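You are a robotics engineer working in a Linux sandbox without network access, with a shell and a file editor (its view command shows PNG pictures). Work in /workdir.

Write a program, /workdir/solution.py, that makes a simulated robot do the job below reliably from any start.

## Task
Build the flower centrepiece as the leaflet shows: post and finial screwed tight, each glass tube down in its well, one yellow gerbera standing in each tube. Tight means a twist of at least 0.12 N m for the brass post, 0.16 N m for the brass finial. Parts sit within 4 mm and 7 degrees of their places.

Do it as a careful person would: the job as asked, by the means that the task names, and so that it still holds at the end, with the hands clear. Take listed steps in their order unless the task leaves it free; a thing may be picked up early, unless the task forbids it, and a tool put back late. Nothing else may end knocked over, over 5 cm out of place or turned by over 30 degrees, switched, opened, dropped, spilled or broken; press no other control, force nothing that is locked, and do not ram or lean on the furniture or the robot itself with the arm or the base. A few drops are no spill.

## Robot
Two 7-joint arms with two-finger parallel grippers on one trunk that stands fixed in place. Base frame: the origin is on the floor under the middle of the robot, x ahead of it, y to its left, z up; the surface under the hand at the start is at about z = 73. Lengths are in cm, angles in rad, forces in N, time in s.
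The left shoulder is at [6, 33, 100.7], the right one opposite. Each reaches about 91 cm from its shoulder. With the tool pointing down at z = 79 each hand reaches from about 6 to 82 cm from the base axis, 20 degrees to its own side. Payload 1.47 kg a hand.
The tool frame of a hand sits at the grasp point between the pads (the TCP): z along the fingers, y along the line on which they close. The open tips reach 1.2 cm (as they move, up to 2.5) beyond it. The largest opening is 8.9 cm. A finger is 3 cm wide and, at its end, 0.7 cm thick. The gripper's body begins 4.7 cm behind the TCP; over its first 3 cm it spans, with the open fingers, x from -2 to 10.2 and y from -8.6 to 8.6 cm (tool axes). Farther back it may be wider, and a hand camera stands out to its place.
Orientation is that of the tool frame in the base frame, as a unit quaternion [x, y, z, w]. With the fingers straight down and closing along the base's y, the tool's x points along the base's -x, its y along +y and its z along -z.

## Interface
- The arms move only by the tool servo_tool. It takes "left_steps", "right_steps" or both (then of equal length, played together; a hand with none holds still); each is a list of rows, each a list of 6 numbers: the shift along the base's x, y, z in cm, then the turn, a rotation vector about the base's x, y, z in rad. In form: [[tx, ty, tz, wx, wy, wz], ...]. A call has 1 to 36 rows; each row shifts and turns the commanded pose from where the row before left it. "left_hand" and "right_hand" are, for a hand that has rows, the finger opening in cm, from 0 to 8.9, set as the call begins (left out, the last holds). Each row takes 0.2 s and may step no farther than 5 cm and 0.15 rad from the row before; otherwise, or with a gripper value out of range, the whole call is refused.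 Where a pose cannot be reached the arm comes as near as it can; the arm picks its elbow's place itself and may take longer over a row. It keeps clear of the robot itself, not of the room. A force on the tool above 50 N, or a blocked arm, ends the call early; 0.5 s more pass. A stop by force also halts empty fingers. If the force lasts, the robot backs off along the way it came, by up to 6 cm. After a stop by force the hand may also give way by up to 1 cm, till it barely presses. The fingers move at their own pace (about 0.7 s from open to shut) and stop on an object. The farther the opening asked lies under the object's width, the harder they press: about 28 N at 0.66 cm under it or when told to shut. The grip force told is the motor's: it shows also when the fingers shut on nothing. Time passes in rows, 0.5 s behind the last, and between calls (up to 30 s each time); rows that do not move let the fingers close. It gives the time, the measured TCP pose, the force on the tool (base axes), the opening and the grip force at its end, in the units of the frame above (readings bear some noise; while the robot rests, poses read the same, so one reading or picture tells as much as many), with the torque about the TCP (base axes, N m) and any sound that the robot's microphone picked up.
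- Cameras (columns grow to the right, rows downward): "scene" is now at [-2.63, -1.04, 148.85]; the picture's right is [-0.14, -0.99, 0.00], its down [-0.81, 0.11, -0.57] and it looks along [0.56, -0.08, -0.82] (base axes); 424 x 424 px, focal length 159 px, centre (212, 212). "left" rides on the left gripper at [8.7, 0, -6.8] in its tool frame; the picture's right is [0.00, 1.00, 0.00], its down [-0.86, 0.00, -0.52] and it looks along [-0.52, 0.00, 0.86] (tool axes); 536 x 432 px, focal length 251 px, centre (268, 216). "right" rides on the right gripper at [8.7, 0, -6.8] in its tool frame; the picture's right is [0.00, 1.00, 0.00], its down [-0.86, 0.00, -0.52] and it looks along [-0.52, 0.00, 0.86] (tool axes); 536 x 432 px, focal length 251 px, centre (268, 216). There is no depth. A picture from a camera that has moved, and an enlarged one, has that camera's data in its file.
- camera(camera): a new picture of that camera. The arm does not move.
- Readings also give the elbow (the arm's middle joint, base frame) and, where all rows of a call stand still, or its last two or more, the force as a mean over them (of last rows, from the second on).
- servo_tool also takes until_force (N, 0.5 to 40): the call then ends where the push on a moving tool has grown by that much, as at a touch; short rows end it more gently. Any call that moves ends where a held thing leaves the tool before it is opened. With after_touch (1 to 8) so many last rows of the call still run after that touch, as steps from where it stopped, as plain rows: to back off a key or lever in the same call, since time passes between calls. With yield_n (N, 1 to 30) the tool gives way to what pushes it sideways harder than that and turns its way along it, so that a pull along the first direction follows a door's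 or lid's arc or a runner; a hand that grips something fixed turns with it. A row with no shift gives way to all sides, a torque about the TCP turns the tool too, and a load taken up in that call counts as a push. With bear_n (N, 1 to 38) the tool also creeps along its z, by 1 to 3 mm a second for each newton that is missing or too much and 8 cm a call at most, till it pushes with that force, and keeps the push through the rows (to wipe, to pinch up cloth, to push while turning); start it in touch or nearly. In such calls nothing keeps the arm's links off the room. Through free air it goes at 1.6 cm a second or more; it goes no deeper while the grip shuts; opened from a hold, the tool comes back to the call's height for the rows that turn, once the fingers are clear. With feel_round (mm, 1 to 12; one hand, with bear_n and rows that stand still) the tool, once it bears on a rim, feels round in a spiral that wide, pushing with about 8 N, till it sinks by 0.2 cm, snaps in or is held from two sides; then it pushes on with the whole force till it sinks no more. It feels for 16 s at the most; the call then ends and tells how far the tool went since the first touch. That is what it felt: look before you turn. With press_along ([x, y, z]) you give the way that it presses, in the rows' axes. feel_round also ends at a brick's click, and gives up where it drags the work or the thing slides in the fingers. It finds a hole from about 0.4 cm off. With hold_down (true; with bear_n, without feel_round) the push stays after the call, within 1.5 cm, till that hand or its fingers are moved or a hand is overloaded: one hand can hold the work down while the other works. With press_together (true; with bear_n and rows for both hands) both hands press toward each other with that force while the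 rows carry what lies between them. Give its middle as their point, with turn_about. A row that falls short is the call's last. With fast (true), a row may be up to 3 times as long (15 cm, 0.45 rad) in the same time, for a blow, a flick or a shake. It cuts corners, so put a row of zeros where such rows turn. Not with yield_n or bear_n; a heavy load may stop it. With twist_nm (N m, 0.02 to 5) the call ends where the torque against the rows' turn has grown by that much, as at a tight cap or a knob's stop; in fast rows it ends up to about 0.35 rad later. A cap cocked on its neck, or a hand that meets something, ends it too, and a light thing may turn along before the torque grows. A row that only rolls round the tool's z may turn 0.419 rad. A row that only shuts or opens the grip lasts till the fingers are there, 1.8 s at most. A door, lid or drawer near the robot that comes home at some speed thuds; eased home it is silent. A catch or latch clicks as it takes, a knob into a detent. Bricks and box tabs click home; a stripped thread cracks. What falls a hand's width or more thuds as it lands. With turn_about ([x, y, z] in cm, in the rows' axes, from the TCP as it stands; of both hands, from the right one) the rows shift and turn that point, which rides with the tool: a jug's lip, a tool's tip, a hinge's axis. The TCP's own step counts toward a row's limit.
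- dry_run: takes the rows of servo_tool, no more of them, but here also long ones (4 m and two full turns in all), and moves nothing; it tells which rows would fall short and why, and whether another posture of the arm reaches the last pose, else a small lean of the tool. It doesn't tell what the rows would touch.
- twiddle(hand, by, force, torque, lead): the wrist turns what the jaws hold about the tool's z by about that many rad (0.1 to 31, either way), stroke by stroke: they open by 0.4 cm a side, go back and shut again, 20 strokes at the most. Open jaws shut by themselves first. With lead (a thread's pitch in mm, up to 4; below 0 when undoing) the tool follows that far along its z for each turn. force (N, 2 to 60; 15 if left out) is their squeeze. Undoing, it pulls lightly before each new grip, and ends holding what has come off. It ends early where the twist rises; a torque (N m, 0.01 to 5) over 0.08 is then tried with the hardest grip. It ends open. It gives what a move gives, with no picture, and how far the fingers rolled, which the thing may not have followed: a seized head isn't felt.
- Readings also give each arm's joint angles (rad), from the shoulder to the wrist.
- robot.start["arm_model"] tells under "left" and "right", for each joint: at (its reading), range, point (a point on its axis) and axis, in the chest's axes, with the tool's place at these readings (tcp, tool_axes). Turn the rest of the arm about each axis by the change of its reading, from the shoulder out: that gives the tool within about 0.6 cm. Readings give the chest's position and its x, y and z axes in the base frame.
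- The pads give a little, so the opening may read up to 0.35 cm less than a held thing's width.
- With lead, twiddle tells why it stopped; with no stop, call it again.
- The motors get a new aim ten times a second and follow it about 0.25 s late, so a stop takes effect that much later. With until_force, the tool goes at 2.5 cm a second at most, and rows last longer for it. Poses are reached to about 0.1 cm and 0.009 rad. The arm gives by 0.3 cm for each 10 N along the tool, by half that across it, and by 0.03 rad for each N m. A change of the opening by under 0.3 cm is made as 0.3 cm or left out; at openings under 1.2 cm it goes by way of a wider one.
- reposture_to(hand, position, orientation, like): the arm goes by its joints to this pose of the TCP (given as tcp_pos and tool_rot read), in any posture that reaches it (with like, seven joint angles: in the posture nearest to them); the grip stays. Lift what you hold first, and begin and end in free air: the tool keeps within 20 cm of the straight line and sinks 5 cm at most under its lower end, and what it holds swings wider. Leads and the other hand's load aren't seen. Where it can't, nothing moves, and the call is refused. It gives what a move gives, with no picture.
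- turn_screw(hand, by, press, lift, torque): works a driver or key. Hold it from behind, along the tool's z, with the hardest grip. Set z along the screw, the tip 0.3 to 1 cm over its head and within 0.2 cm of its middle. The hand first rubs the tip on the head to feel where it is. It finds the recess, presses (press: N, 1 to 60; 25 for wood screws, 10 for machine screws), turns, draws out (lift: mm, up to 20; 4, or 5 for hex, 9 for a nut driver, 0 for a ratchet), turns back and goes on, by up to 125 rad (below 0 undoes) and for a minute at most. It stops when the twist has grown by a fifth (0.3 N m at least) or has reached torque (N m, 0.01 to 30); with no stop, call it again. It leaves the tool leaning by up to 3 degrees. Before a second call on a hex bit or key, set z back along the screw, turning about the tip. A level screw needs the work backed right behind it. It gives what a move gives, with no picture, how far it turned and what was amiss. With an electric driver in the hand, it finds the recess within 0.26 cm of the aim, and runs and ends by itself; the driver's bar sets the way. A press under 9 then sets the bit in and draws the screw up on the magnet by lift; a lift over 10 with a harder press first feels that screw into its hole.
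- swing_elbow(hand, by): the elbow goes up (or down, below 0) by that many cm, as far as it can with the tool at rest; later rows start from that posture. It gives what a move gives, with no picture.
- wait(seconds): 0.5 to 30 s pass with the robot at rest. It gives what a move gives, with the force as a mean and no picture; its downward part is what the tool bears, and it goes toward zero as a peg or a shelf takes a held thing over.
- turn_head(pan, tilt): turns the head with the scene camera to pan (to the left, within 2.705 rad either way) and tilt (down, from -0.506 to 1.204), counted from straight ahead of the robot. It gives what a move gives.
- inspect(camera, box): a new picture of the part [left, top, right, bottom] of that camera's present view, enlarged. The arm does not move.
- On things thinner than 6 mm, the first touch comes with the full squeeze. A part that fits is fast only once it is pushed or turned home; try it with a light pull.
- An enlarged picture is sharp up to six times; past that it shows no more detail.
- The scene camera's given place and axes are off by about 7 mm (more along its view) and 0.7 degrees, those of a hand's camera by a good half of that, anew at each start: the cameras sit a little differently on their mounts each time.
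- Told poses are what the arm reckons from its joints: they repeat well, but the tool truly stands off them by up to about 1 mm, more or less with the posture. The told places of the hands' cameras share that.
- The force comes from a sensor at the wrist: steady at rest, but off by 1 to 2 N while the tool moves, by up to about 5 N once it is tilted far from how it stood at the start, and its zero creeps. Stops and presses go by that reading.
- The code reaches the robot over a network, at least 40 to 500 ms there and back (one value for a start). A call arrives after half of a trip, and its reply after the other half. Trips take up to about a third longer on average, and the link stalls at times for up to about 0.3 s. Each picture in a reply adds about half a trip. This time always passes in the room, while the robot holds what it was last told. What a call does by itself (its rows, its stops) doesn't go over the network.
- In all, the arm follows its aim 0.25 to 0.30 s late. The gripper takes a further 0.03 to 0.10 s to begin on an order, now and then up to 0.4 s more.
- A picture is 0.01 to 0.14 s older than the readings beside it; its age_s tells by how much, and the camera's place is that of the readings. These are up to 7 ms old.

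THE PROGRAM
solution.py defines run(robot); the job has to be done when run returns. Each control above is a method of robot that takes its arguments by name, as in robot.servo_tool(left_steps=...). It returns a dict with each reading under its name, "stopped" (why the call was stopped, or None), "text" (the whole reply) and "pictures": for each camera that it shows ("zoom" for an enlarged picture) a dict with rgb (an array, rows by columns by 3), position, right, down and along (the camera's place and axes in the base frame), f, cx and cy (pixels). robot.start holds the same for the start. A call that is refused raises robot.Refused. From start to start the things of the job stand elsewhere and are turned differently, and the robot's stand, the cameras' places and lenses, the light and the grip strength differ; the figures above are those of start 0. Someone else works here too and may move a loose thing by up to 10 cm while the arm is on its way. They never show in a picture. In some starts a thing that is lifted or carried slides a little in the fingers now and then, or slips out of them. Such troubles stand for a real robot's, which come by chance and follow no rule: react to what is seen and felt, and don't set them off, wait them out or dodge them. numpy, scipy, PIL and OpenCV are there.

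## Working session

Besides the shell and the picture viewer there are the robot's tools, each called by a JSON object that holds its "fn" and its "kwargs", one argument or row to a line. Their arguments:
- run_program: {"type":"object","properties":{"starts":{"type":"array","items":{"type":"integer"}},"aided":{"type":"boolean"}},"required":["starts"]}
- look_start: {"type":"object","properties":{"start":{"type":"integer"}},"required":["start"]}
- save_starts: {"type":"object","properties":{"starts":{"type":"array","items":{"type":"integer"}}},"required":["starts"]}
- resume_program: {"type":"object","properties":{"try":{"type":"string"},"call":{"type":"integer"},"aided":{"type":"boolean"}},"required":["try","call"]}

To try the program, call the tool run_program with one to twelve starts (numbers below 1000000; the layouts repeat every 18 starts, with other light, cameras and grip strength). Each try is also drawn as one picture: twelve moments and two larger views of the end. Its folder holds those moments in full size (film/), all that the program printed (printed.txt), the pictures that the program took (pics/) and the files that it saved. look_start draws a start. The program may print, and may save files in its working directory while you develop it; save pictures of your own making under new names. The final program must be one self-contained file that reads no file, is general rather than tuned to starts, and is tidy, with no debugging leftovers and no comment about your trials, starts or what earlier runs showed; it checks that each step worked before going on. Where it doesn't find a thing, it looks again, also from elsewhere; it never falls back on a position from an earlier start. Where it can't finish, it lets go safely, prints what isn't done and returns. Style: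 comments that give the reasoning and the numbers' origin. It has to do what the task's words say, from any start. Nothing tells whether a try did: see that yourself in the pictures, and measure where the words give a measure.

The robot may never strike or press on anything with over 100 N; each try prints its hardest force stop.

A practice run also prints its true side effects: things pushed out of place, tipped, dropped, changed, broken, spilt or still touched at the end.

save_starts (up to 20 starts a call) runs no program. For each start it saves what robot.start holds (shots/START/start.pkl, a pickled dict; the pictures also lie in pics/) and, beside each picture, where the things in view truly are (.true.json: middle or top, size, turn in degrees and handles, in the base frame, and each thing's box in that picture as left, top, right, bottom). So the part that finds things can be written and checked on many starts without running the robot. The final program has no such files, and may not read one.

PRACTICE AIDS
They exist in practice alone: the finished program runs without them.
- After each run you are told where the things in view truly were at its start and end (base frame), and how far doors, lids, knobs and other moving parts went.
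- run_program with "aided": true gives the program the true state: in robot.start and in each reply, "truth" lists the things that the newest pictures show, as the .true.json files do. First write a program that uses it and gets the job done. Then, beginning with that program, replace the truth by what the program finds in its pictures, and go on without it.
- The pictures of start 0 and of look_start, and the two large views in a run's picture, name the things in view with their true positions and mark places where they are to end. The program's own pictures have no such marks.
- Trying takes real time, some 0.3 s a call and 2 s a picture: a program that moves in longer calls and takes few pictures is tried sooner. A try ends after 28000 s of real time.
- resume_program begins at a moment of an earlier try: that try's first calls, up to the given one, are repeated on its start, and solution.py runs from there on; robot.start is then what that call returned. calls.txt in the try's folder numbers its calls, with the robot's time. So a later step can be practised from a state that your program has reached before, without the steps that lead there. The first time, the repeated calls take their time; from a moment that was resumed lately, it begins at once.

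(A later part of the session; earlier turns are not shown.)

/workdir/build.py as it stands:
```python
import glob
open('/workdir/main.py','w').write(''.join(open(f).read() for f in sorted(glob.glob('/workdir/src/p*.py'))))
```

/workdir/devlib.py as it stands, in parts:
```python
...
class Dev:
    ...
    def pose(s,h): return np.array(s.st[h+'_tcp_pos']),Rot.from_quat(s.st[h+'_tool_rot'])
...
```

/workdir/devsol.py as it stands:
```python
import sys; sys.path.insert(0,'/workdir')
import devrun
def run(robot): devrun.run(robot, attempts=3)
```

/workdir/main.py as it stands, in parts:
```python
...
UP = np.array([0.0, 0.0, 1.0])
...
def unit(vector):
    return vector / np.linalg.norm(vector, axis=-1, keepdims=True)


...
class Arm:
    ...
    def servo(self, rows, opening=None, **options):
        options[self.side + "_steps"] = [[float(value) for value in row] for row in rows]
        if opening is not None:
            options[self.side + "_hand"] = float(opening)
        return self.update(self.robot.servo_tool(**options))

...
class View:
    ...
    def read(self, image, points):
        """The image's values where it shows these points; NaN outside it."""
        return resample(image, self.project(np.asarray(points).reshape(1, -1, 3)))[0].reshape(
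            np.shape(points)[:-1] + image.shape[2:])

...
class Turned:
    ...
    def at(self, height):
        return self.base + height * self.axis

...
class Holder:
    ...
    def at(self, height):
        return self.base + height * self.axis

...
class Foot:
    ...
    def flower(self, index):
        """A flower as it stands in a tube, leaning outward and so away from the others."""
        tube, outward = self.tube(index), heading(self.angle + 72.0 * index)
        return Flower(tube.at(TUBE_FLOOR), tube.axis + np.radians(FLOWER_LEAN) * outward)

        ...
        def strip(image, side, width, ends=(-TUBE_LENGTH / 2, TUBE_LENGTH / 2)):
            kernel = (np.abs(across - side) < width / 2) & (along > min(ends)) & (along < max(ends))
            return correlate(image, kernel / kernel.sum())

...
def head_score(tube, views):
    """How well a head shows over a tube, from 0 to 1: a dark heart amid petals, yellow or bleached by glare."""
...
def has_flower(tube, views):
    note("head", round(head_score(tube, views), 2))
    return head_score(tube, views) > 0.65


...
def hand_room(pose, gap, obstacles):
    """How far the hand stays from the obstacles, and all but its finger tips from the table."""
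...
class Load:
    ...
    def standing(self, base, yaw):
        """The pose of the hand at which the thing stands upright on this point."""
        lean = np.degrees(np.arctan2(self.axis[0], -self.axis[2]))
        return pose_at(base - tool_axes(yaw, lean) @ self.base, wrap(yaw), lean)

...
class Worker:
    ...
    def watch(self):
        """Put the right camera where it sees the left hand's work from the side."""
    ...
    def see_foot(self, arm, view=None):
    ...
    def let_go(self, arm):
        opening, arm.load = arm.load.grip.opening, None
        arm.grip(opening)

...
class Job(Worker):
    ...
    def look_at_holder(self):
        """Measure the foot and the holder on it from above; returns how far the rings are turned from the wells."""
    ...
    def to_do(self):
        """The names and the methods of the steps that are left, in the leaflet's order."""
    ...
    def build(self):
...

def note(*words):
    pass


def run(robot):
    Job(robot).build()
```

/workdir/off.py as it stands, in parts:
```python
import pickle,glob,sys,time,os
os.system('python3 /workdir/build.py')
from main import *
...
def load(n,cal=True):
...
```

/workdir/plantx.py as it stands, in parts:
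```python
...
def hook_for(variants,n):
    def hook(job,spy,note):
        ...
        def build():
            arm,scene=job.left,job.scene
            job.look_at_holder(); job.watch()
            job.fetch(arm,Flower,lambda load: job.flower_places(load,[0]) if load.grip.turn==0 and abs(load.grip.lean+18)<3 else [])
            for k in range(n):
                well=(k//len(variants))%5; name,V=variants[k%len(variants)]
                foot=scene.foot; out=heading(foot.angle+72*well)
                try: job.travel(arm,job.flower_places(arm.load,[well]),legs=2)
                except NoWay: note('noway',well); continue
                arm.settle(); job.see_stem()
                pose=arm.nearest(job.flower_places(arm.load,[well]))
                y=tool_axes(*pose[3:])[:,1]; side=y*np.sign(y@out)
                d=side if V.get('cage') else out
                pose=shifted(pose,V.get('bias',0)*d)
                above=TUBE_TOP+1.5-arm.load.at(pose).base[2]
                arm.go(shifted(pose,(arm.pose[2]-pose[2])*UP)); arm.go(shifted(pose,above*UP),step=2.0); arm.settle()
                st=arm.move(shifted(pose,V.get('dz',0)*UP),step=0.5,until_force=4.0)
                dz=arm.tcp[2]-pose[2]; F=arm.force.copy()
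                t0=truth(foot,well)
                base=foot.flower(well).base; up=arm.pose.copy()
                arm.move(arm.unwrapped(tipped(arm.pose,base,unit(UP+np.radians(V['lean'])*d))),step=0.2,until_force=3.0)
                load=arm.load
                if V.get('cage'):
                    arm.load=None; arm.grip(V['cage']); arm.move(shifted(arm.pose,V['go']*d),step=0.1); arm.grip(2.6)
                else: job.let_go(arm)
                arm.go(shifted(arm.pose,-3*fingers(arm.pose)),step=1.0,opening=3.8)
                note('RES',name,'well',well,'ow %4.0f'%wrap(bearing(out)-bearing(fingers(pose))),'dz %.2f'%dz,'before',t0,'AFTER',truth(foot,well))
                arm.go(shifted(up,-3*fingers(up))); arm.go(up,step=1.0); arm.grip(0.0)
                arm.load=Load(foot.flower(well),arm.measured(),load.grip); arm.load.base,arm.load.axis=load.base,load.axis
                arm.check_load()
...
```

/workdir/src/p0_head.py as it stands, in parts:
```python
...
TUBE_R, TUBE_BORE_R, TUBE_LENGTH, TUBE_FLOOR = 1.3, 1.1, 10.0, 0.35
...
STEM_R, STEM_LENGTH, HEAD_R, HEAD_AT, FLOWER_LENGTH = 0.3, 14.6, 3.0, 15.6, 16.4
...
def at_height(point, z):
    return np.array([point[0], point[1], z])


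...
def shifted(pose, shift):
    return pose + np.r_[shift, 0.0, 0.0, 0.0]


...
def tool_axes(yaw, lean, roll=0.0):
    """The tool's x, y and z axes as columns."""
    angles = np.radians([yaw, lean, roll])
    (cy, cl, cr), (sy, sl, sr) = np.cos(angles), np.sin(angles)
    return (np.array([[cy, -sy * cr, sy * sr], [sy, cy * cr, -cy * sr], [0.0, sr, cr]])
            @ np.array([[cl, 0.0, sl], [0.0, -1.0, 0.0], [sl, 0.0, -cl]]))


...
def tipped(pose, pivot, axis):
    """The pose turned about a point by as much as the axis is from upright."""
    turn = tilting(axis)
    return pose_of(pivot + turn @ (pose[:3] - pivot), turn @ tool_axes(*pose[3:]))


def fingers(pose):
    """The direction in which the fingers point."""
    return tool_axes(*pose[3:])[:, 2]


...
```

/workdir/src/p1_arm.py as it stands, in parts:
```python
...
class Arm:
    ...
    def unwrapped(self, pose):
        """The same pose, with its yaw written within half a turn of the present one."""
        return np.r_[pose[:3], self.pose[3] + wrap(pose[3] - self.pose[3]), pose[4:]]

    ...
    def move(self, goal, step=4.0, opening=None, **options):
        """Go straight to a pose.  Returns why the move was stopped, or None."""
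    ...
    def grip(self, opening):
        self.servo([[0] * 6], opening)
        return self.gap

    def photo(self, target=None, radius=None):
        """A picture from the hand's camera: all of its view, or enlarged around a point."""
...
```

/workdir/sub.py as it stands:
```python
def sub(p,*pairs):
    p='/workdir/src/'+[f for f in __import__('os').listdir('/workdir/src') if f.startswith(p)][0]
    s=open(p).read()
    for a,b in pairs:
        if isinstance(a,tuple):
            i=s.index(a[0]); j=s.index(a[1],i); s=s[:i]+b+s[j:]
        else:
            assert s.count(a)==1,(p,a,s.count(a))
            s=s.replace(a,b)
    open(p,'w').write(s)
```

```bash
cd /workdir; for r in 026_start30 026_start32 026_start36 028_start3 028_start4; do echo $r; grep -E " foot \[|STEP (tube|flower) [15]" runs/$r/log.txt | python3 -c "
import sys,re,numpy as np
o=[]
for l in sys.stdin:
    if 'STEP' in l: o.append('|'+l.split('STEP')[1].strip()+'|'); continue
    m=re.search(r'foot \[([^\]]*)\] (\S+) (\S+) .*TRUE (\[[^\]]*\]) yaw (\S+)',l)
    b=np.array(m[1].split(),float); t=np.array(eval(m[4])); a=float(m[2]); tw=0 if m[3]=='None' else float(m[3])
    o.append('(%+.1f %+.1f a%+.1f r%+.1f)'%(*(b-t)[:2],(a-float(m[5])+36)%72-36,(a+tw-float(m[5])+36)%72-36))
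print(' '.join(o[2:]))"; done
```

```text
026_start30
(+0.1 +0.0 a-0.3 r-0.3) (+0.1 +0.0 a-0.2 r+2.7) (+0.0 -0.1 a+0.3 r+2.7) (+0.0 -0.0 a-0.3 r+0.5) (+0.1 -0.1 a-0.1 r+0.4) (+0.1 +0.0 a-0.2 r+0.5) (+0.0 +0.0 a-0.2 r+0.5) (+0.1 -0.1 a-0.1 r+0.4) (+0.1 -0.0 a+0.6 r+1.1) |tube 1| (+0.1 -0.0 a+0.6 r+0.9) (+0.1 -0.1 a+1.3 r+0.9) (+0.0 -0.1 a+1.1 r+0.8) (+0.1 -0.1 a+1.0 r+1.2) |tube 5| (+0.1 -0.1 a+0.0 r+1.1) |flower 1| (+0.1 -0.0 a+0.3 r+1.2) (+0.1 -0.0 a+0.4 r+1.2) (+0.1 +0.0 a+0.4 r+1.4) (+0.1 +0.0 a+0.6 r+1.5) |flower 5| (+0.1 +0.0 a+0.7 r+1.3)
026_start32
(-0.1 -0.0 a+0.4 r+0.4) (-0.1 +0.0 a+0.4 r-1.0) (-0.0 +0.0 a+0.4 r-0.9) (-0.1 +0.0 a+0.5 r+0.6) (-0.0 -0.0 a+0.5 r+0.8) (-0.1 +0.0 a+0.5 r+0.7) (-0.1 +0.0 a+0.4 r+0.5) (-0.0 +0.0 a+0.4 r+0.6) (-0.1 +0.0 a+0.3 r+0.2) |tube 1| (-0.0 +0.0 a+0.1 r+0.3) (+0.0 +0.0 a+0.1 r+0.2) (-0.0 +0.1 a-0.1 r+0.2) (-0.0 +0.0 a-0.2 r+0.2) |tube 5| (-0.0 +0.0 a+0.0 r+0.3) |flower 1| (-0.1 +0.1 a+0.0 r+0.3) (-0.1 +0.1 a+0.1 r+0.3) (-0.1 +0.1 a+0.1 r+0.2) (-0.2 +0.1 a+0.2 r+0.3) |flower 5| (-0.1 +0.1 a+0.0 r+0.4)
026_start36
(+0.0 +0.1 a-0.3 r-0.3) (-0.0 +0.1 a-0.3 r-0.2) (-0.0 +0.1 a-0.2 r-0.3) (+0.0 +0.1 a-0.2 r-0.3) (+0.0 +0.1 a-0.3 r-0.3) (+0.0 +0.0 a-0.2 r-0.3) (+0.0 +0.1 a+0.5 r+0.4) |tube 1| (+0.0 +0.0 a+0.5 r+0.4) (+0.0 +0.0 a+0.5 r+0.4) (-0.0 +0.1 a+1.0 r+0.4) (-0.0 +0.0 a+0.9 r+0.5) |tube 5| (-0.0 +0.0 a+1.0 r+0.5) |flower 1| (-0.0 +0.0 a+0.1 r+0.5) (-0.0 +0.0 a+0.1 r+0.5) (-0.0 +0.0 a+0.0 r+0.4) (-0.0 +0.0 a+0.2 r+0.5) |flower 5| (-0.0 +0.0 a+0.1 r+0.5)
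028_start3
(+0.0 +0.0 a-0.4 r-0.4) (+0.0 +0.0 a-0.3 r-2.3) (-0.0 +0.0 a-0.3 r-2.2) (+0.0 +0.1 a-0.4 r+0.1) (+0.0 +0.0 a-0.5 r+0.1) (+0.0 +0.0 a-0.4 r+0.2) (+0.0 +0.1 a-0.4 r-0.1) (+0.0 +0.0 a-0.4 r+0.1) (+0.0 +0.1 a+0.4 r+0.6) |tube 1| (+0.0 +0.1 a+0.6 r+0.9) (-0.0 +0.1 a+0.3 r+0.7) (-0.0 +0.1 a+0.5 r+0.7) (-0.1 +0.1 a+1.5 r+0.7) |tube 5| (-0.1 +0.1 a+1.4 r+0.8) |flower 1| (+0.1 +0.2 a+0.2 r+0.7) |flower 1| (+0.0 +0.2 a+0.5 r+0.7) (+0.0 +0.2 a+0.4 r+0.7) (+0.0 +0.2 a+0.3 r+0.7) (+0.0 +0.2 a+0.5 r+0.8) (+0.0 +0.2 a+0.1 r+0.8) |flower 5| (+0.0 +0.2 a+0.2 r+0.8)
028_start4
(+0.0 -0.1 a+0.2 r+0.2) (-0.0 -0.1 a+0.3 r+1.5) (-0.0 -0.1 a+0.2 r+1.4) (-0.0 -0.1 a+0.2 r+0.3) (-0.0 -0.1 a+0.6 r+0.3) (-0.0 -0.1 a-0.1 r+0.3) (-0.0 -0.2 a+0.1 r+0.4) (-0.0 -0.1 a-0.3 r+0.3) (-0.1 -0.0 a-0.1 r-0.2) |tube 1| (-0.0 -0.0 a+0.0 r-0.3) (-0.0 -0.1 a+0.7 r+1.2) (-0.0 -0.1 a+0.8 r+1.2) (+0.0 -0.1 a+0.5 r+1.3) |tube 5| (-0.0 -0.1 a+0.8 r+1.3) |flower 1| (-0.1 -0.1 a+0.7 r+1.4) |flower 1| (+0.0 +0.0 a+0.0 r+1.4) (+0.0 +0.0 a+0.4 r+1.5) (+0.0 +0.0 a+0.5 r+1.5) (+0.0 +0.0 a+0.5 r+1.5) (+0.0 +0.0 a+0.3 r+1.5) |flower 5| (+0.0 +0.0 a+0.3 r+1.4)
```

```bash
cd /workdir; python3 - <<'EOF'
s=open('plantx.py').read()
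s=s.replace("job.look_at_holder(); job.watch()","job.watch(); job.see_foot(job.right)")
s=s.replace("d=side if V.get('cage') else out","d=unit(side+V.get('out',0)*out) if V.get('cage') else out")
s=s.replace("V['go']*d","V['go']*side")
open('plantx.py','w').write(s)
EOF
cat > solution.py <<'EOF'
import sys; sys.path.insert(0,'/workdir')
import devrun, plantx
V=[('C',dict(lean=1.8,cage=1.25,go=0.5,bias=0.1)),('D',dict(lean=2.6,cage=1.25,go=0.4,bias=0.0)),('E',dict(lean=2.6,cage=1.25,go=0.4,bias=0.05,out=0.7))]
def run(robot): devrun.run(robot,hook=plantx.hook_for(V,45),resume=('026_start32',514))
EOF
```

```text
(no output)
```

{"fn": "resume_program", "kwargs": {
  "try": "026_start32",
  "call": 514,
  "aided": true
}}

```text
start 32: the program ran to its end; ended at 2111 s after 921 calls; force stops 0; side effects: posy flower is still touched; picture: runs/031_start32/film.png
truly, at the start (base frame, cm): marble foot middle [51.2, -7.3, 74.5], turned 11.0 degrees; five-ring tube holder middle [65.4, -46.5, 73.8], turned -177.0 degrees; glass flower tube middle [49.4, -39.4, 78.0], turned 89.0 degrees; glass flower tube middle [58.7, -31.9, 78.0], turned -163.0 degrees; glass flower tube middle [41.6, -41.9, 78.0], turned 22.0 degrees; glass flower tube middle [70.1, -13.7, 78.0], turned 180.0 degrees; glass flower tube middle [72.5, -8.4, 78.0], turned -9.0 degrees; yellow silk gerbera middle [45.4, 13.6, 75.9], turned -63.0 degrees; yellow silk gerbera middle [49.6, 20.5, 75.9], turned 117.0 degrees; yellow silk gerbera middle [56.2, 15.8, 75.9], turned -63.0 degrees; yellow silk gerbera middle [60.4, 22.7, 75.9], turned 117.0 degrees; yellow silk gerbera middle [67.0, 18.0, 75.9], turned -63.0 degrees; brass post middle [36.4, -32.0, 74.1], turned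 162.0 degrees; brass finial middle [44.2, -32.9, 74.4], turned -163.0 degrees; wooden tube stand middle [54.0, -22.8, 73.8], turned -90.0 degrees; wooden flower rest middle [55.6, 18.7, 74.6], turned -79.0 degrees
truly, at the end (base frame, cm): marble foot middle [51.2, -7.4, 74.5], turned 10.0 degrees; five-ring tube holder middle [50.7, -7.1, 81.1], turned 154.0 degrees; glass flower tube middle [47.0, -11.7, 79.0], turned 89.0 degrees; glass flower tube middle [45.8, -4.8, 79.0], turned -163.0 degrees; glass flower tube middle [54.0, -12.6, 79.0], turned 7.0 degrees; glass flower tube middle [57.2, -6.3, 79.0], turned 150.0 degrees; glass flower tube middle [52.0, -1.5, 79.0], turned -25.0 degrees; yellow silk gerbera middle [54.1, -12.8, 82.6], turned -5.0 degrees; yellow silk gerbera middle [49.6, 20.5, 75.9], turned 117.0 degrees; yellow silk gerbera middle [56.2, 15.8, 75.9], turned -63.0 degrees; yellow silk gerbera middle [60.4, 22.7, 75.9], turned 117.0 degrees; yellow silk gerbera middle [67.0, 18.0, 75.9], turned -63.0 degrees; brass post middle [51.2, -7.4, 78.9], turned -92.0 degrees; brass finial middle [51.2, -7.4, 83.3], turned 88.0 degrees; wooden tube stand middle [54.0, -22.8, 73.8], turned -90.0 degrees; wooden flower rest middle [55.6, 18.7, 74.6], turned -79.0 degrees
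calls 1433 pictures 48 time 2111 cpu 19
```

```bash
cd /workdir; grep -E "RES|noway|Error|Setback" runs/031_start32/log.txt | cut -d' ' -f5- | sort -s -k1,1
```

```text
C well 0 ow   65 dz 0.03 before t0 r-0.2 s+0.0 z84.4 AFTER t6 r+0.4 s+0.2 z82.6 
C well 1 ow  142 dz -0.01 before t0 r+0.0 s+0.0 z82.6 AFTER t4 r+0.6 s-0.3 z82.6 
C well 2 ow -141 dz 0.03 before t0 r+0.1 s+0.2 z82.7 AFTER t6 r+0.4 s-0.3 z82.5 
C well 3 ow  -64 dz 0.11 before t1 r+0.2 s-0.1 z82.7 AFTER t4 r+0.4 s-0.4 z82.6 
C well 4 ow  -37 dz -0.05 before t0 r+0.0 s-0.1 z82.6 AFTER t3 r+0.3 s-0.5 z82.6 
C well 0 ow   50 dz 0.01 before t0 r-0.2 s+0.0 z82.8 AFTER t4 r+0.3 s+0.5 z82.6 
C well 1 ow  122 dz 0.10 before t0 r+0.1 s+0.0 z82.6 AFTER t4 r+0.6 s-0.3 z82.6 
C well 2 ow -166 dz 0.11 before t0 r+0.1 s+0.0 z82.8 AFTER t4 r+0.2 s+0.5 z82.6 
C well 3 ow  -94 dz -0.09 before t1 r+0.1 s-0.1 z82.6 AFTER t4 r+0.6 s-0.3 z82.6 
C well 4 ow  -37 dz 0.13 before t1 r+0.2 s-0.1 z82.6 AFTER t4 r+0.3 s-0.5 z82.6 
C well 0 ow   50 dz -0.04 before t1 r-0.1 s+0.1 z82.6 AFTER t4 r+0.2 s+0.6 z82.6 
C well 1 ow  122 dz 0.08 before t1 r+0.1 s+0.0 z82.6 AFTER t4 r+0.6 s-0.1 z82.6 
C well 2 ow -166 dz 0.07 before t0 r+0.2 s+0.1 z82.8 AFTER t2 r+0.3 s+0.5 z82.6 
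C well 3 ow  -94 dz -0.01 before t1 r+0.2 s-0.1 z82.6 AFTER t7 r+0.6 s-0.2 z82.5 
C well 4 ow  -37 dz -0.14 before t0 r+0.0 s-0.1 z82.7 AFTER t3 r+0.3 s-0.6 z82.6 
D well 0 ow   65 dz 0.11 before t0 r-0.2 s-0.1 z82.6 AFTER t5 r+0.5 s+0.3 z82.6 
D well 1 ow  142 dz -0.04 before t0 r-0.0 s+0.1 z82.6 AFTER t4 r+0.5 s-0.4 z82.6 
D well 2 ow -141 dz 0.11 before t1 r+0.0 s+0.1 z82.6 AFTER t3 r+0.5 s+0.4 z82.6 
D well 3 ow  -64 dz 0.07 before t1 r+0.1 s-0.1 z82.6 AFTER t4 r+0.5 s-0.4 z82.6 
D well 4 ow  -37 dz -0.01 before t0 r+0.0 s-0.1 z82.6 AFTER t4 r+0.3 s-0.5 z82.6 
D well 0 ow   50 dz 0.04 before t0 r-0.2 s+0.0 z82.7 AFTER t5 r+0.4 s+0.4 z82.6 
D well 1 ow  122 dz 0.08 before t1 r+0.1 s+0.1 z82.6 AFTER t4 r+0.5 s-0.2 z82.6 
D well 2 ow -166 dz 0.03 before t1 r+0.0 s-0.1 z82.6 AFTER t4 r+0.2 s+0.4 z82.6 
D well 3 ow  -94 dz 0.05 before t1 r+0.0 s+0.0 z82.9 AFTER t8 r+0.4 s+0.3 z82.5 
D well 4 ow  -37 dz 0.08 before t0 r+0.0 s-0.1 z82.6 AFTER t3 r+0.3 s-0.5 z82.6 
D well 0 ow   50 dz 0.03 before t0 r-0.2 s+0.0 z82.6 AFTER t5 r+0.4 s+0.4 z82.6 
D well 1 ow  122 dz -0.07 before t0 r-0.0 s+0.1 z82.6 AFTER t4 r+0.5 s-0.2 z82.6 
D well 2 ow -166 dz 0.08 before t0 r+0.1 s+0.0 z82.6 AFTER t4 r+0.2 s+0.5 z82.6 
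D well 3 ow  -94 dz 0.15 before t0 r+0.1 s-0.0 z82.8 AFTER t6 r+0.6 s-0.2 z82.6 
D well 4 ow  -22 dz 0.04 before t0 r+0.0 s-0.1 z82.8 AFTER t8 r+0.4 s-0.2 z82.5 
E well 0 ow   70 dz -0.01 before t0 r-0.2 s-0.1 z82.7 AFTER t5 r+0.5 s+0.2 z82.6 
E well 1 ow  137 dz 0.05 before t0 r+0.0 s+0.0 z82.6 AFTER t4 r+0.5 s-0.1 z82.6 
E well 2 ow -141 dz 0.09 before t1 r+0.0 s+0.1 z82.6 AFTER t4 r+0.5 s+0.3 z82.6 
E well 3 ow  -64 dz 0.06 before t0 r+0.1 s-0.1 z82.6 AFTER t3 r+0.6 s-0.2 z82.6 
E well 4 ow  -37 dz -0.04 before t0 r+0.0 s-0.1 z82.6 AFTER t3 r+0.3 s-0.5 z82.6 
E well 0 ow   50 dz 0.11 before t0 r-0.2 s+0.0 z82.6 AFTER t5 r+0.5 s+0.3 z82.6 
E well 1 ow  122 dz -0.03 before t0 r+0.1 s+0.0 z82.6 AFTER t4 r+0.5 s-0.2 z82.6 
E well 2 ow -166 dz 0.03 before t0 r+0.2 s+0.1 z82.6 AFTER t3 r+0.5 s+0.4 z82.6 
E well 3 ow  -94 dz 0.18 before t1 r+0.1 s-0.0 z82.6 AFTER t3 r+0.6 s-0.1 z82.6 
E well 4 ow  -37 dz -0.04 before t1 r-0.0 s-0.1 z82.6 AFTER t4 r+0.4 s-0.5 z82.6 
E well 0 ow   50 dz 0.05 before t0 r-0.1 s+0.0 z82.6 AFTER t5 r+0.5 s+0.3 z82.6 
E well 1 ow  122 dz -0.06 before t1 r+0.1 s+0.0 z82.6 AFTER t4 r+0.6 s-0.1 z82.6 
E well 2 ow -166 dz 0.03 before t0 r+0.2 s+0.1 z82.6 AFTER t3 r+0.5 s+0.4 z82.6 
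E well 3 ow  -94 dz 0.07 before t0 r+0.1 s-0.0 z82.6 AFTER t4 r+0.6 s-0.1 z82.6 
E well 4 ow  -37 dz 0.23 before t0 r-0.0 s-0.1 z82.6 AFTER t3 r+0.5 s-0.4 z82.6 
```

```bash
cd /workdir; cat > /tmp/e.py <<'EOF'
import sys; sys.path.insert(0,'/workdir')
from sub import sub
sub('p0',(('# A stem let go upright','\n\n# The robot, from'),'''FLOWER_LEAN = 4.7  # with its end in the tube's middle and its stem on the rim'''))
sub('p8',
('''                leant = tipped(pose, flower.base, flower.axis)
                if all(hand_room(shifted(leant, -back * fingers(leant)), load.grip.opening, obstacles) > 0.2
''','''                last = self.letting_down(pose, well)[1]
                if all(hand_room(shifted(last, -back * fingers(last)), load.grip.opening, obstacles) > 0.2
'''),
('''    def flower_places(self''','''    def letting_down(self, pose, well):
        """The two poses by which the hand lays an upright stem onto its tube's rim, away from the other flowers.

        A stem that topples freely strikes the rim, and its end kicks out till it leans by 9 degrees.
        So it is leant half the way in the grip, and the rest of the way against one loosened finger.
        """
        tube, side = self.scene.foot.tube(well), tool_axes(*pose[3:])[:, 1]
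        outward = unit(at_height(tube.base - self.scene.foot.base, 0.0))
        side = side * np.copysign(1.0, side @ outward)
        leant = tipped(pose, tube.at(TUBE_FLOOR), unit(tube.axis + np.radians(2.6) * unit(side + 0.7 * outward)))
        return leant, shifted(leant, 0.4 * side)

    def flower_places(self'''),
('''        flower = scene.foot.flower(well)
        arm.move(arm.unwrapped(tipped(arm.pose, flower.base, flower.axis)), step=0.2, until_force=3.0)
        self.let_go(arm)
''','''        leant, aside = self.letting_down(arm.pose, well)
        arm.move(arm.unwrapped(leant), step=0.2, until_force=3.0)
        opening, arm.load = arm.load.grip.opening, None
        arm.grip(1.25)  # the least opening that the fingers go to directly
        arm.move(shifted(arm.pose, (aside - leant)[:3]), step=0.1)
        arm.grip(opening)
'''),
('''[self.right.photo(flower.at(HEAD_AT), 6.0)]''','''[self.right.photo(scene.foot.flower(well).at(HEAD_AT), 6.0)]'''),
('''            flower = self.scene.foot.flower(well)
            for way in''','''            floor = self.scene.foot.tube(well).at(TUBE_FLOOR)
            for way in'''),
('load.standing(flower.base, way + load.grip.turn)','load.standing(floor, way + load.grip.turn)'))
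EOF
python3 /tmp/e.py; python3 build.py; sed -n 24,32p src/p0_head.py; cp devsol.py solution.py
```

```text
POST_TOP = FOOT_TOP + POST_BODY
HUB_R, HUB_HEIGHT, RING_IN, RING_OUT, RING_HEIGHT = 1.5, 1.6, 1.38, 1.8, 0.85
HUB_TOP = POST_TOP + HUB_HEIGHT
FINIAL_OUTLINE = ((1.0, 0.0), (1.0, 1.1), (1.48, 1.4), (1.48, 2.3), (1.0, 2.8))  # radius, height
FINIAL_R, FINIAL_BAND, FINIAL_HEIGHT = 1.5, 1.85, 2.8  # the band is its widest part
TUBE_R, TUBE_BORE_R, TUBE_LENGTH, TUBE_FLOOR = 1.3, 1.1, 10.0, 0.35
TUBE_TOP = WELL_BOTTOM + TUBE_LENGTH
STEM_R, STEM_LENGTH, HEAD_R, HEAD_AT, FLOWER_LENGTH = 0.3, 14.6, 3.0, 15.6, 16.4
FLOWER_LEAN = 4.7  # with its end in the tube's middle and its stem on the rim
```

```bash
cd /workdir; python3 -c "import pyflakes" 2>&1; python3 -c "import pycodestyle" 2>&1; cat > /tmp/e.py <<'EOF'
import sys; sys.path.insert(0,'/workdir')
from sub import sub
sub('p5',(('def head_score(','    top = tube.at'),'''def has_flower(tube, views):
    """Whether a head shows over a tube: a dark heart amid petals, yellow or bleached by glare."""
'''),
(('    return float(np.median(scores))','def finial_attitudes'),'''    note("head", np.round(scores, 2))
    return bool(scores) and np.median(scores) > 0.65  # a head scores over 0.9, an empty tube under 0.4


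'''))
sub('p7',('''        stopped = arm.move(shifted(pose, -1.5 * UP), step=0.4, until_force=3.0)
        note("set down", stopped, arm.tcp - pose[:3], arm.force)''','''        arm.move(shifted(pose, -1.5 * UP), step=0.4, until_force=3.0)
        note("set down", arm.tcp - pose[:3], arm.force)'''))
sub('p8',('''        stopped = arm.move(pose, step=0.5, until_force=4.0)
        note("plant", stopped, (arm.tcp''','''        arm.move(pose, step=0.5, until_force=4.0)
        note("plant", (arm.tcp'''),
('''                reply = arm.servo([[0] * 6] * 5, **aid)''','''                arm.servo([[0] * 6] * 5, **aid)'''),
('''note("feel", len(aid), reply["stopped"], ''','''note("feel", len(aid), '''),
('''                name, step = self.to_do()[0]
                note("STEP", name)
''','''                note("STEP", self.to_do()[0][0])
                _, step = self.to_do()[0]
'''))
EOF
python3 /tmp/e.py; sed -i '/note("run", 0, 0/d' src/p5_find.py; cat > final.py <<'EOF'
"""Write the self-contained solution.py from the sources, without the development notes."""
import re,ast,os
os.system('python3 /workdir/build.py')
s=open('/workdir/main.py').read()
s=s.replace('def note(*words):\n    pass\n\n\n','')
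s=''.join(l for l in s.splitlines(True) if not l.strip().startswith('note('))
assert 'note(' not in s
tree=ast.parse(s)
for f in ast.walk(tree):
    if isinstance(f,ast.FunctionDef):
        st={n.id for n in ast.walk(f) if isinstance(n,ast.Name) and isinstance(n.ctx,ast.Store)}|{a.arg for a in f.args.args}
        ld={n.id for n in ast.walk(f) if isinstance(n,ast.Name) and isinstance(n.ctx,ast.Load)}
        if st-ld-{'_','self'}: print('unused in',f.name,st-ld-{'_','self'})
names=[n.name for n in ast.walk(tree) if isinstance(n,(ast.FunctionDef,ast.ClassDef))]+[n.id for t in tree.body if isinstance(t,ast.Assign) for n in ast.walk(t) if isinstance(n,ast.Name) and isinstance(n.ctx,ast.Store)]
print('unused names',[n for n in set(names) if len(re.findall(r'\b'+n+r'\b',s))<2 and n!='run'])
print('lines',s.count('\n'),'over 120:',sum(len(l)>120 for l in s.splitlines()))
open('/workdir/solution.py','w').write(s)
EOF
python3 final.py
```

```text
Traceback (most recent call last):
  File "<string>", line 1, in <module>
    import pyflakes
ModuleNotFoundError: No module named 'pyflakes'
Traceback (most recent call last):
  File "<string>", line 1, in <module>
    import pycodestyle
ModuleNotFoundError: No module named 'pycodestyle'
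unused in __init__ {'count'}
unused names ['RING_IN']
lines 2125 over 120: 22
```

{"fn": "run_program", "kwargs": {
  "starts": [38,39]
}}

```text
start 38: the program ran to its end; ended at 1731 s after 944 calls; force stops 0; side effects: none; picture: runs/032_start38/film.png
truly, at the start (base frame, cm): marble foot middle [59.4, -22.2, 74.5], turned -2.0 degrees; five-ring tube holder middle [63.7, -51.6, 73.8], turned 2.0 degrees; glass flower tube middle [45.2, -21.0, 78.0], turned -86.0 degrees; glass flower tube middle [51.5, -50.4, 78.0], turned -110.0 degrees; glass flower tube middle [72.2, -39.7, 78.0], turned -71.0 degrees; glass flower tube middle [44.6, -54.2, 78.0], turned -44.0 degrees; glass flower tube middle [51.1, -56.4, 78.0], turned 137.0 degrees; yellow silk gerbera middle [44.4, -1.7, 75.9], turned -60.0 degrees; yellow silk gerbera middle [48.2, 5.4, 75.9], turned 120.0 degrees; yellow silk gerbera middle [55.1, 1.0, 75.9], turned -60.0 degrees; yellow silk gerbera middle [58.9, 8.2, 75.9], turned 120.0 degrees; yellow silk gerbera middle [65.7, 3.8, 75.9], turned -60.0 degrees; brass post middle [34.1, -37.1, 74.1], turned 137.0 degrees; brass finial middle [49.9, -44.3, 74.4], turned 60.0 degrees; wooden flower rest middle [54.3, 3.9, 74.6], turned -75.0 degrees; wooden tube stand middle [54.0, -37.8, 73.8], turned -90.0 degrees
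truly, at the end (base frame, cm): marble foot middle [59.1, -22.7, 74.5], turned -2.0 degrees; five-ring tube holder middle [59.7, -22.7, 81.1], turned -3.0 degrees; glass flower tube middle [61.3, -17.1, 79.0], turned -56.0 degrees; glass flower tube middle [54.1, -26.0, 79.0], turned -65.0 degrees; glass flower tube middle [54.5, -18.9, 79.0], turned -72.0 degrees; glass flower tube middle [65.1, -23.0, 79.0], turned -44.0 degrees; glass flower tube middle [60.8, -28.5, 79.0], turned 107.0 degrees; yellow silk gerbera middle [65.7, -22.9, 82.6], turned -39.0 degrees; yellow silk gerbera middle [61.5, -16.6, 82.6], turned -35.0 degrees; yellow silk gerbera middle [61.3, -28.6, 82.5], turned -11.0 degrees; yellow silk gerbera middle [54.1, -18.5, 82.6], turned -38.0 degrees; yellow silk gerbera middle [53.8, -26.5, 82.6], turned -30.0 degrees; brass post middle [59.1, -22.7, 78.9], turned -159.0 degrees; brass finial middle [59.1, -22.7, 83.3], turned -51.0 degrees; brake button middle [41.5, 46.0, 74.2], turned -90.0 degrees; spinner crank middle [42.5, 36.9, 74.4], turned -90.0 degrees
Setback: the tube is not where it was.
Setback: the tube is not where it was.
Setback: the tube does not go into its place.
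The centrepiece is built.

start 39: the program ran to its end; ended at 1155 s after 672 calls; force stops 0; side effects: none; picture: runs/032_start39/film.png
truly, at the start (base frame, cm): marble foot middle [50.3, -12.3, 74.5], turned 1.0 degrees; five-ring tube holder middle [58.5, -41.3, 73.8], turned 111.0 degrees; glass flower tube middle [33.6, -18.9, 78.0], turned 64.0 degrees; glass flower tube middle [64.0, -20.4, 78.0], turned 2.0 degrees; glass flower tube middle [32.8, -11.6, 78.0], turned 35.0 degrees; glass flower tube middle [43.4, -48.0, 78.0], turned 150.0 degrees; glass flower tube middle [66.5, -13.7, 78.0], turned 97.0 degrees; yellow silk gerbera middle [35.6, 10.6, 75.9], turned -80.0 degrees; yellow silk gerbera middle [41.6, 16.0, 75.9], turned 100.0 degrees; yellow silk gerbera middle [46.5, 9.6, 75.9], turned -80.0 degrees; yellow silk gerbera middle [52.5, 15.0, 75.9], turned 100.0 degrees; yellow silk gerbera middle [57.5, 8.6, 75.9], turned -80.0 degrees; brass post middle [37.7, -3.9, 74.1], turned -50.0 degrees; brass finial middle [38.6, -35.0, 74.4], turned 39.0 degrees; wooden flower rest middle [46.8, 12.5, 74.6], turned -95.0 degrees; wooden tube stand middle [49.0, -27.8, 73.8], turned -90.0 degrees
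truly, at the end (base frame, cm): marble foot middle [50.2, -12.5, 74.5], turned 0.0 degrees; five-ring tube holder middle [49.8, -12.1, 81.1], turned 143.0 degrees; glass flower tube middle [45.4, -16.1, 79.0], turned 65.0 degrees; glass flower tube middle [56.3, -12.5, 79.0], turned 2.0 degrees; glass flower tube middle [45.3, -9.0, 79.0], turned 36.0 degrees; glass flower tube middle [52.1, -18.3, 79.0], turned 120.0 degrees; glass flower tube middle [52.1, -6.8, 79.0], turned 127.0 degrees; yellow silk gerbera middle [44.9, -15.9, 82.6], turned -39.0 degrees; yellow silk gerbera middle [44.8, -9.0, 82.6], turned -35.0 degrees; yellow silk gerbera middle [56.5, -12.9, 82.5], turned -70.0 degrees; yellow silk gerbera middle [52.5, -6.5, 82.5], turned -34.0 degrees; yellow silk gerbera middle [51.7, -18.8, 82.6], turned -21.0 degrees; brass post middle [50.2, -12.5, 78.9], turned 1.0 degrees; brass finial middle [50.2, -12.5, 83.3], turned 41.0 degrees; crank knob middle [37.5, 37.0, 74.7], turned -90.0 degrees; spinner crank middle [37.5, 46.9, 74.4], turned -90.0 degrees
The centrepiece is built.
```

```bash
cd /workdir; cp solution.py safe1.py; sed -i 's/    devrun.run(robot.*//; s/attempts=3/attempts=4/' devsol.py; cat devsol.py; cp devsol.py solution.py
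```

```text
import sys; sys.path.insert(0,'/workdir')
import devrun
def run(robot): devrun.run(robot, attempts=4)
```

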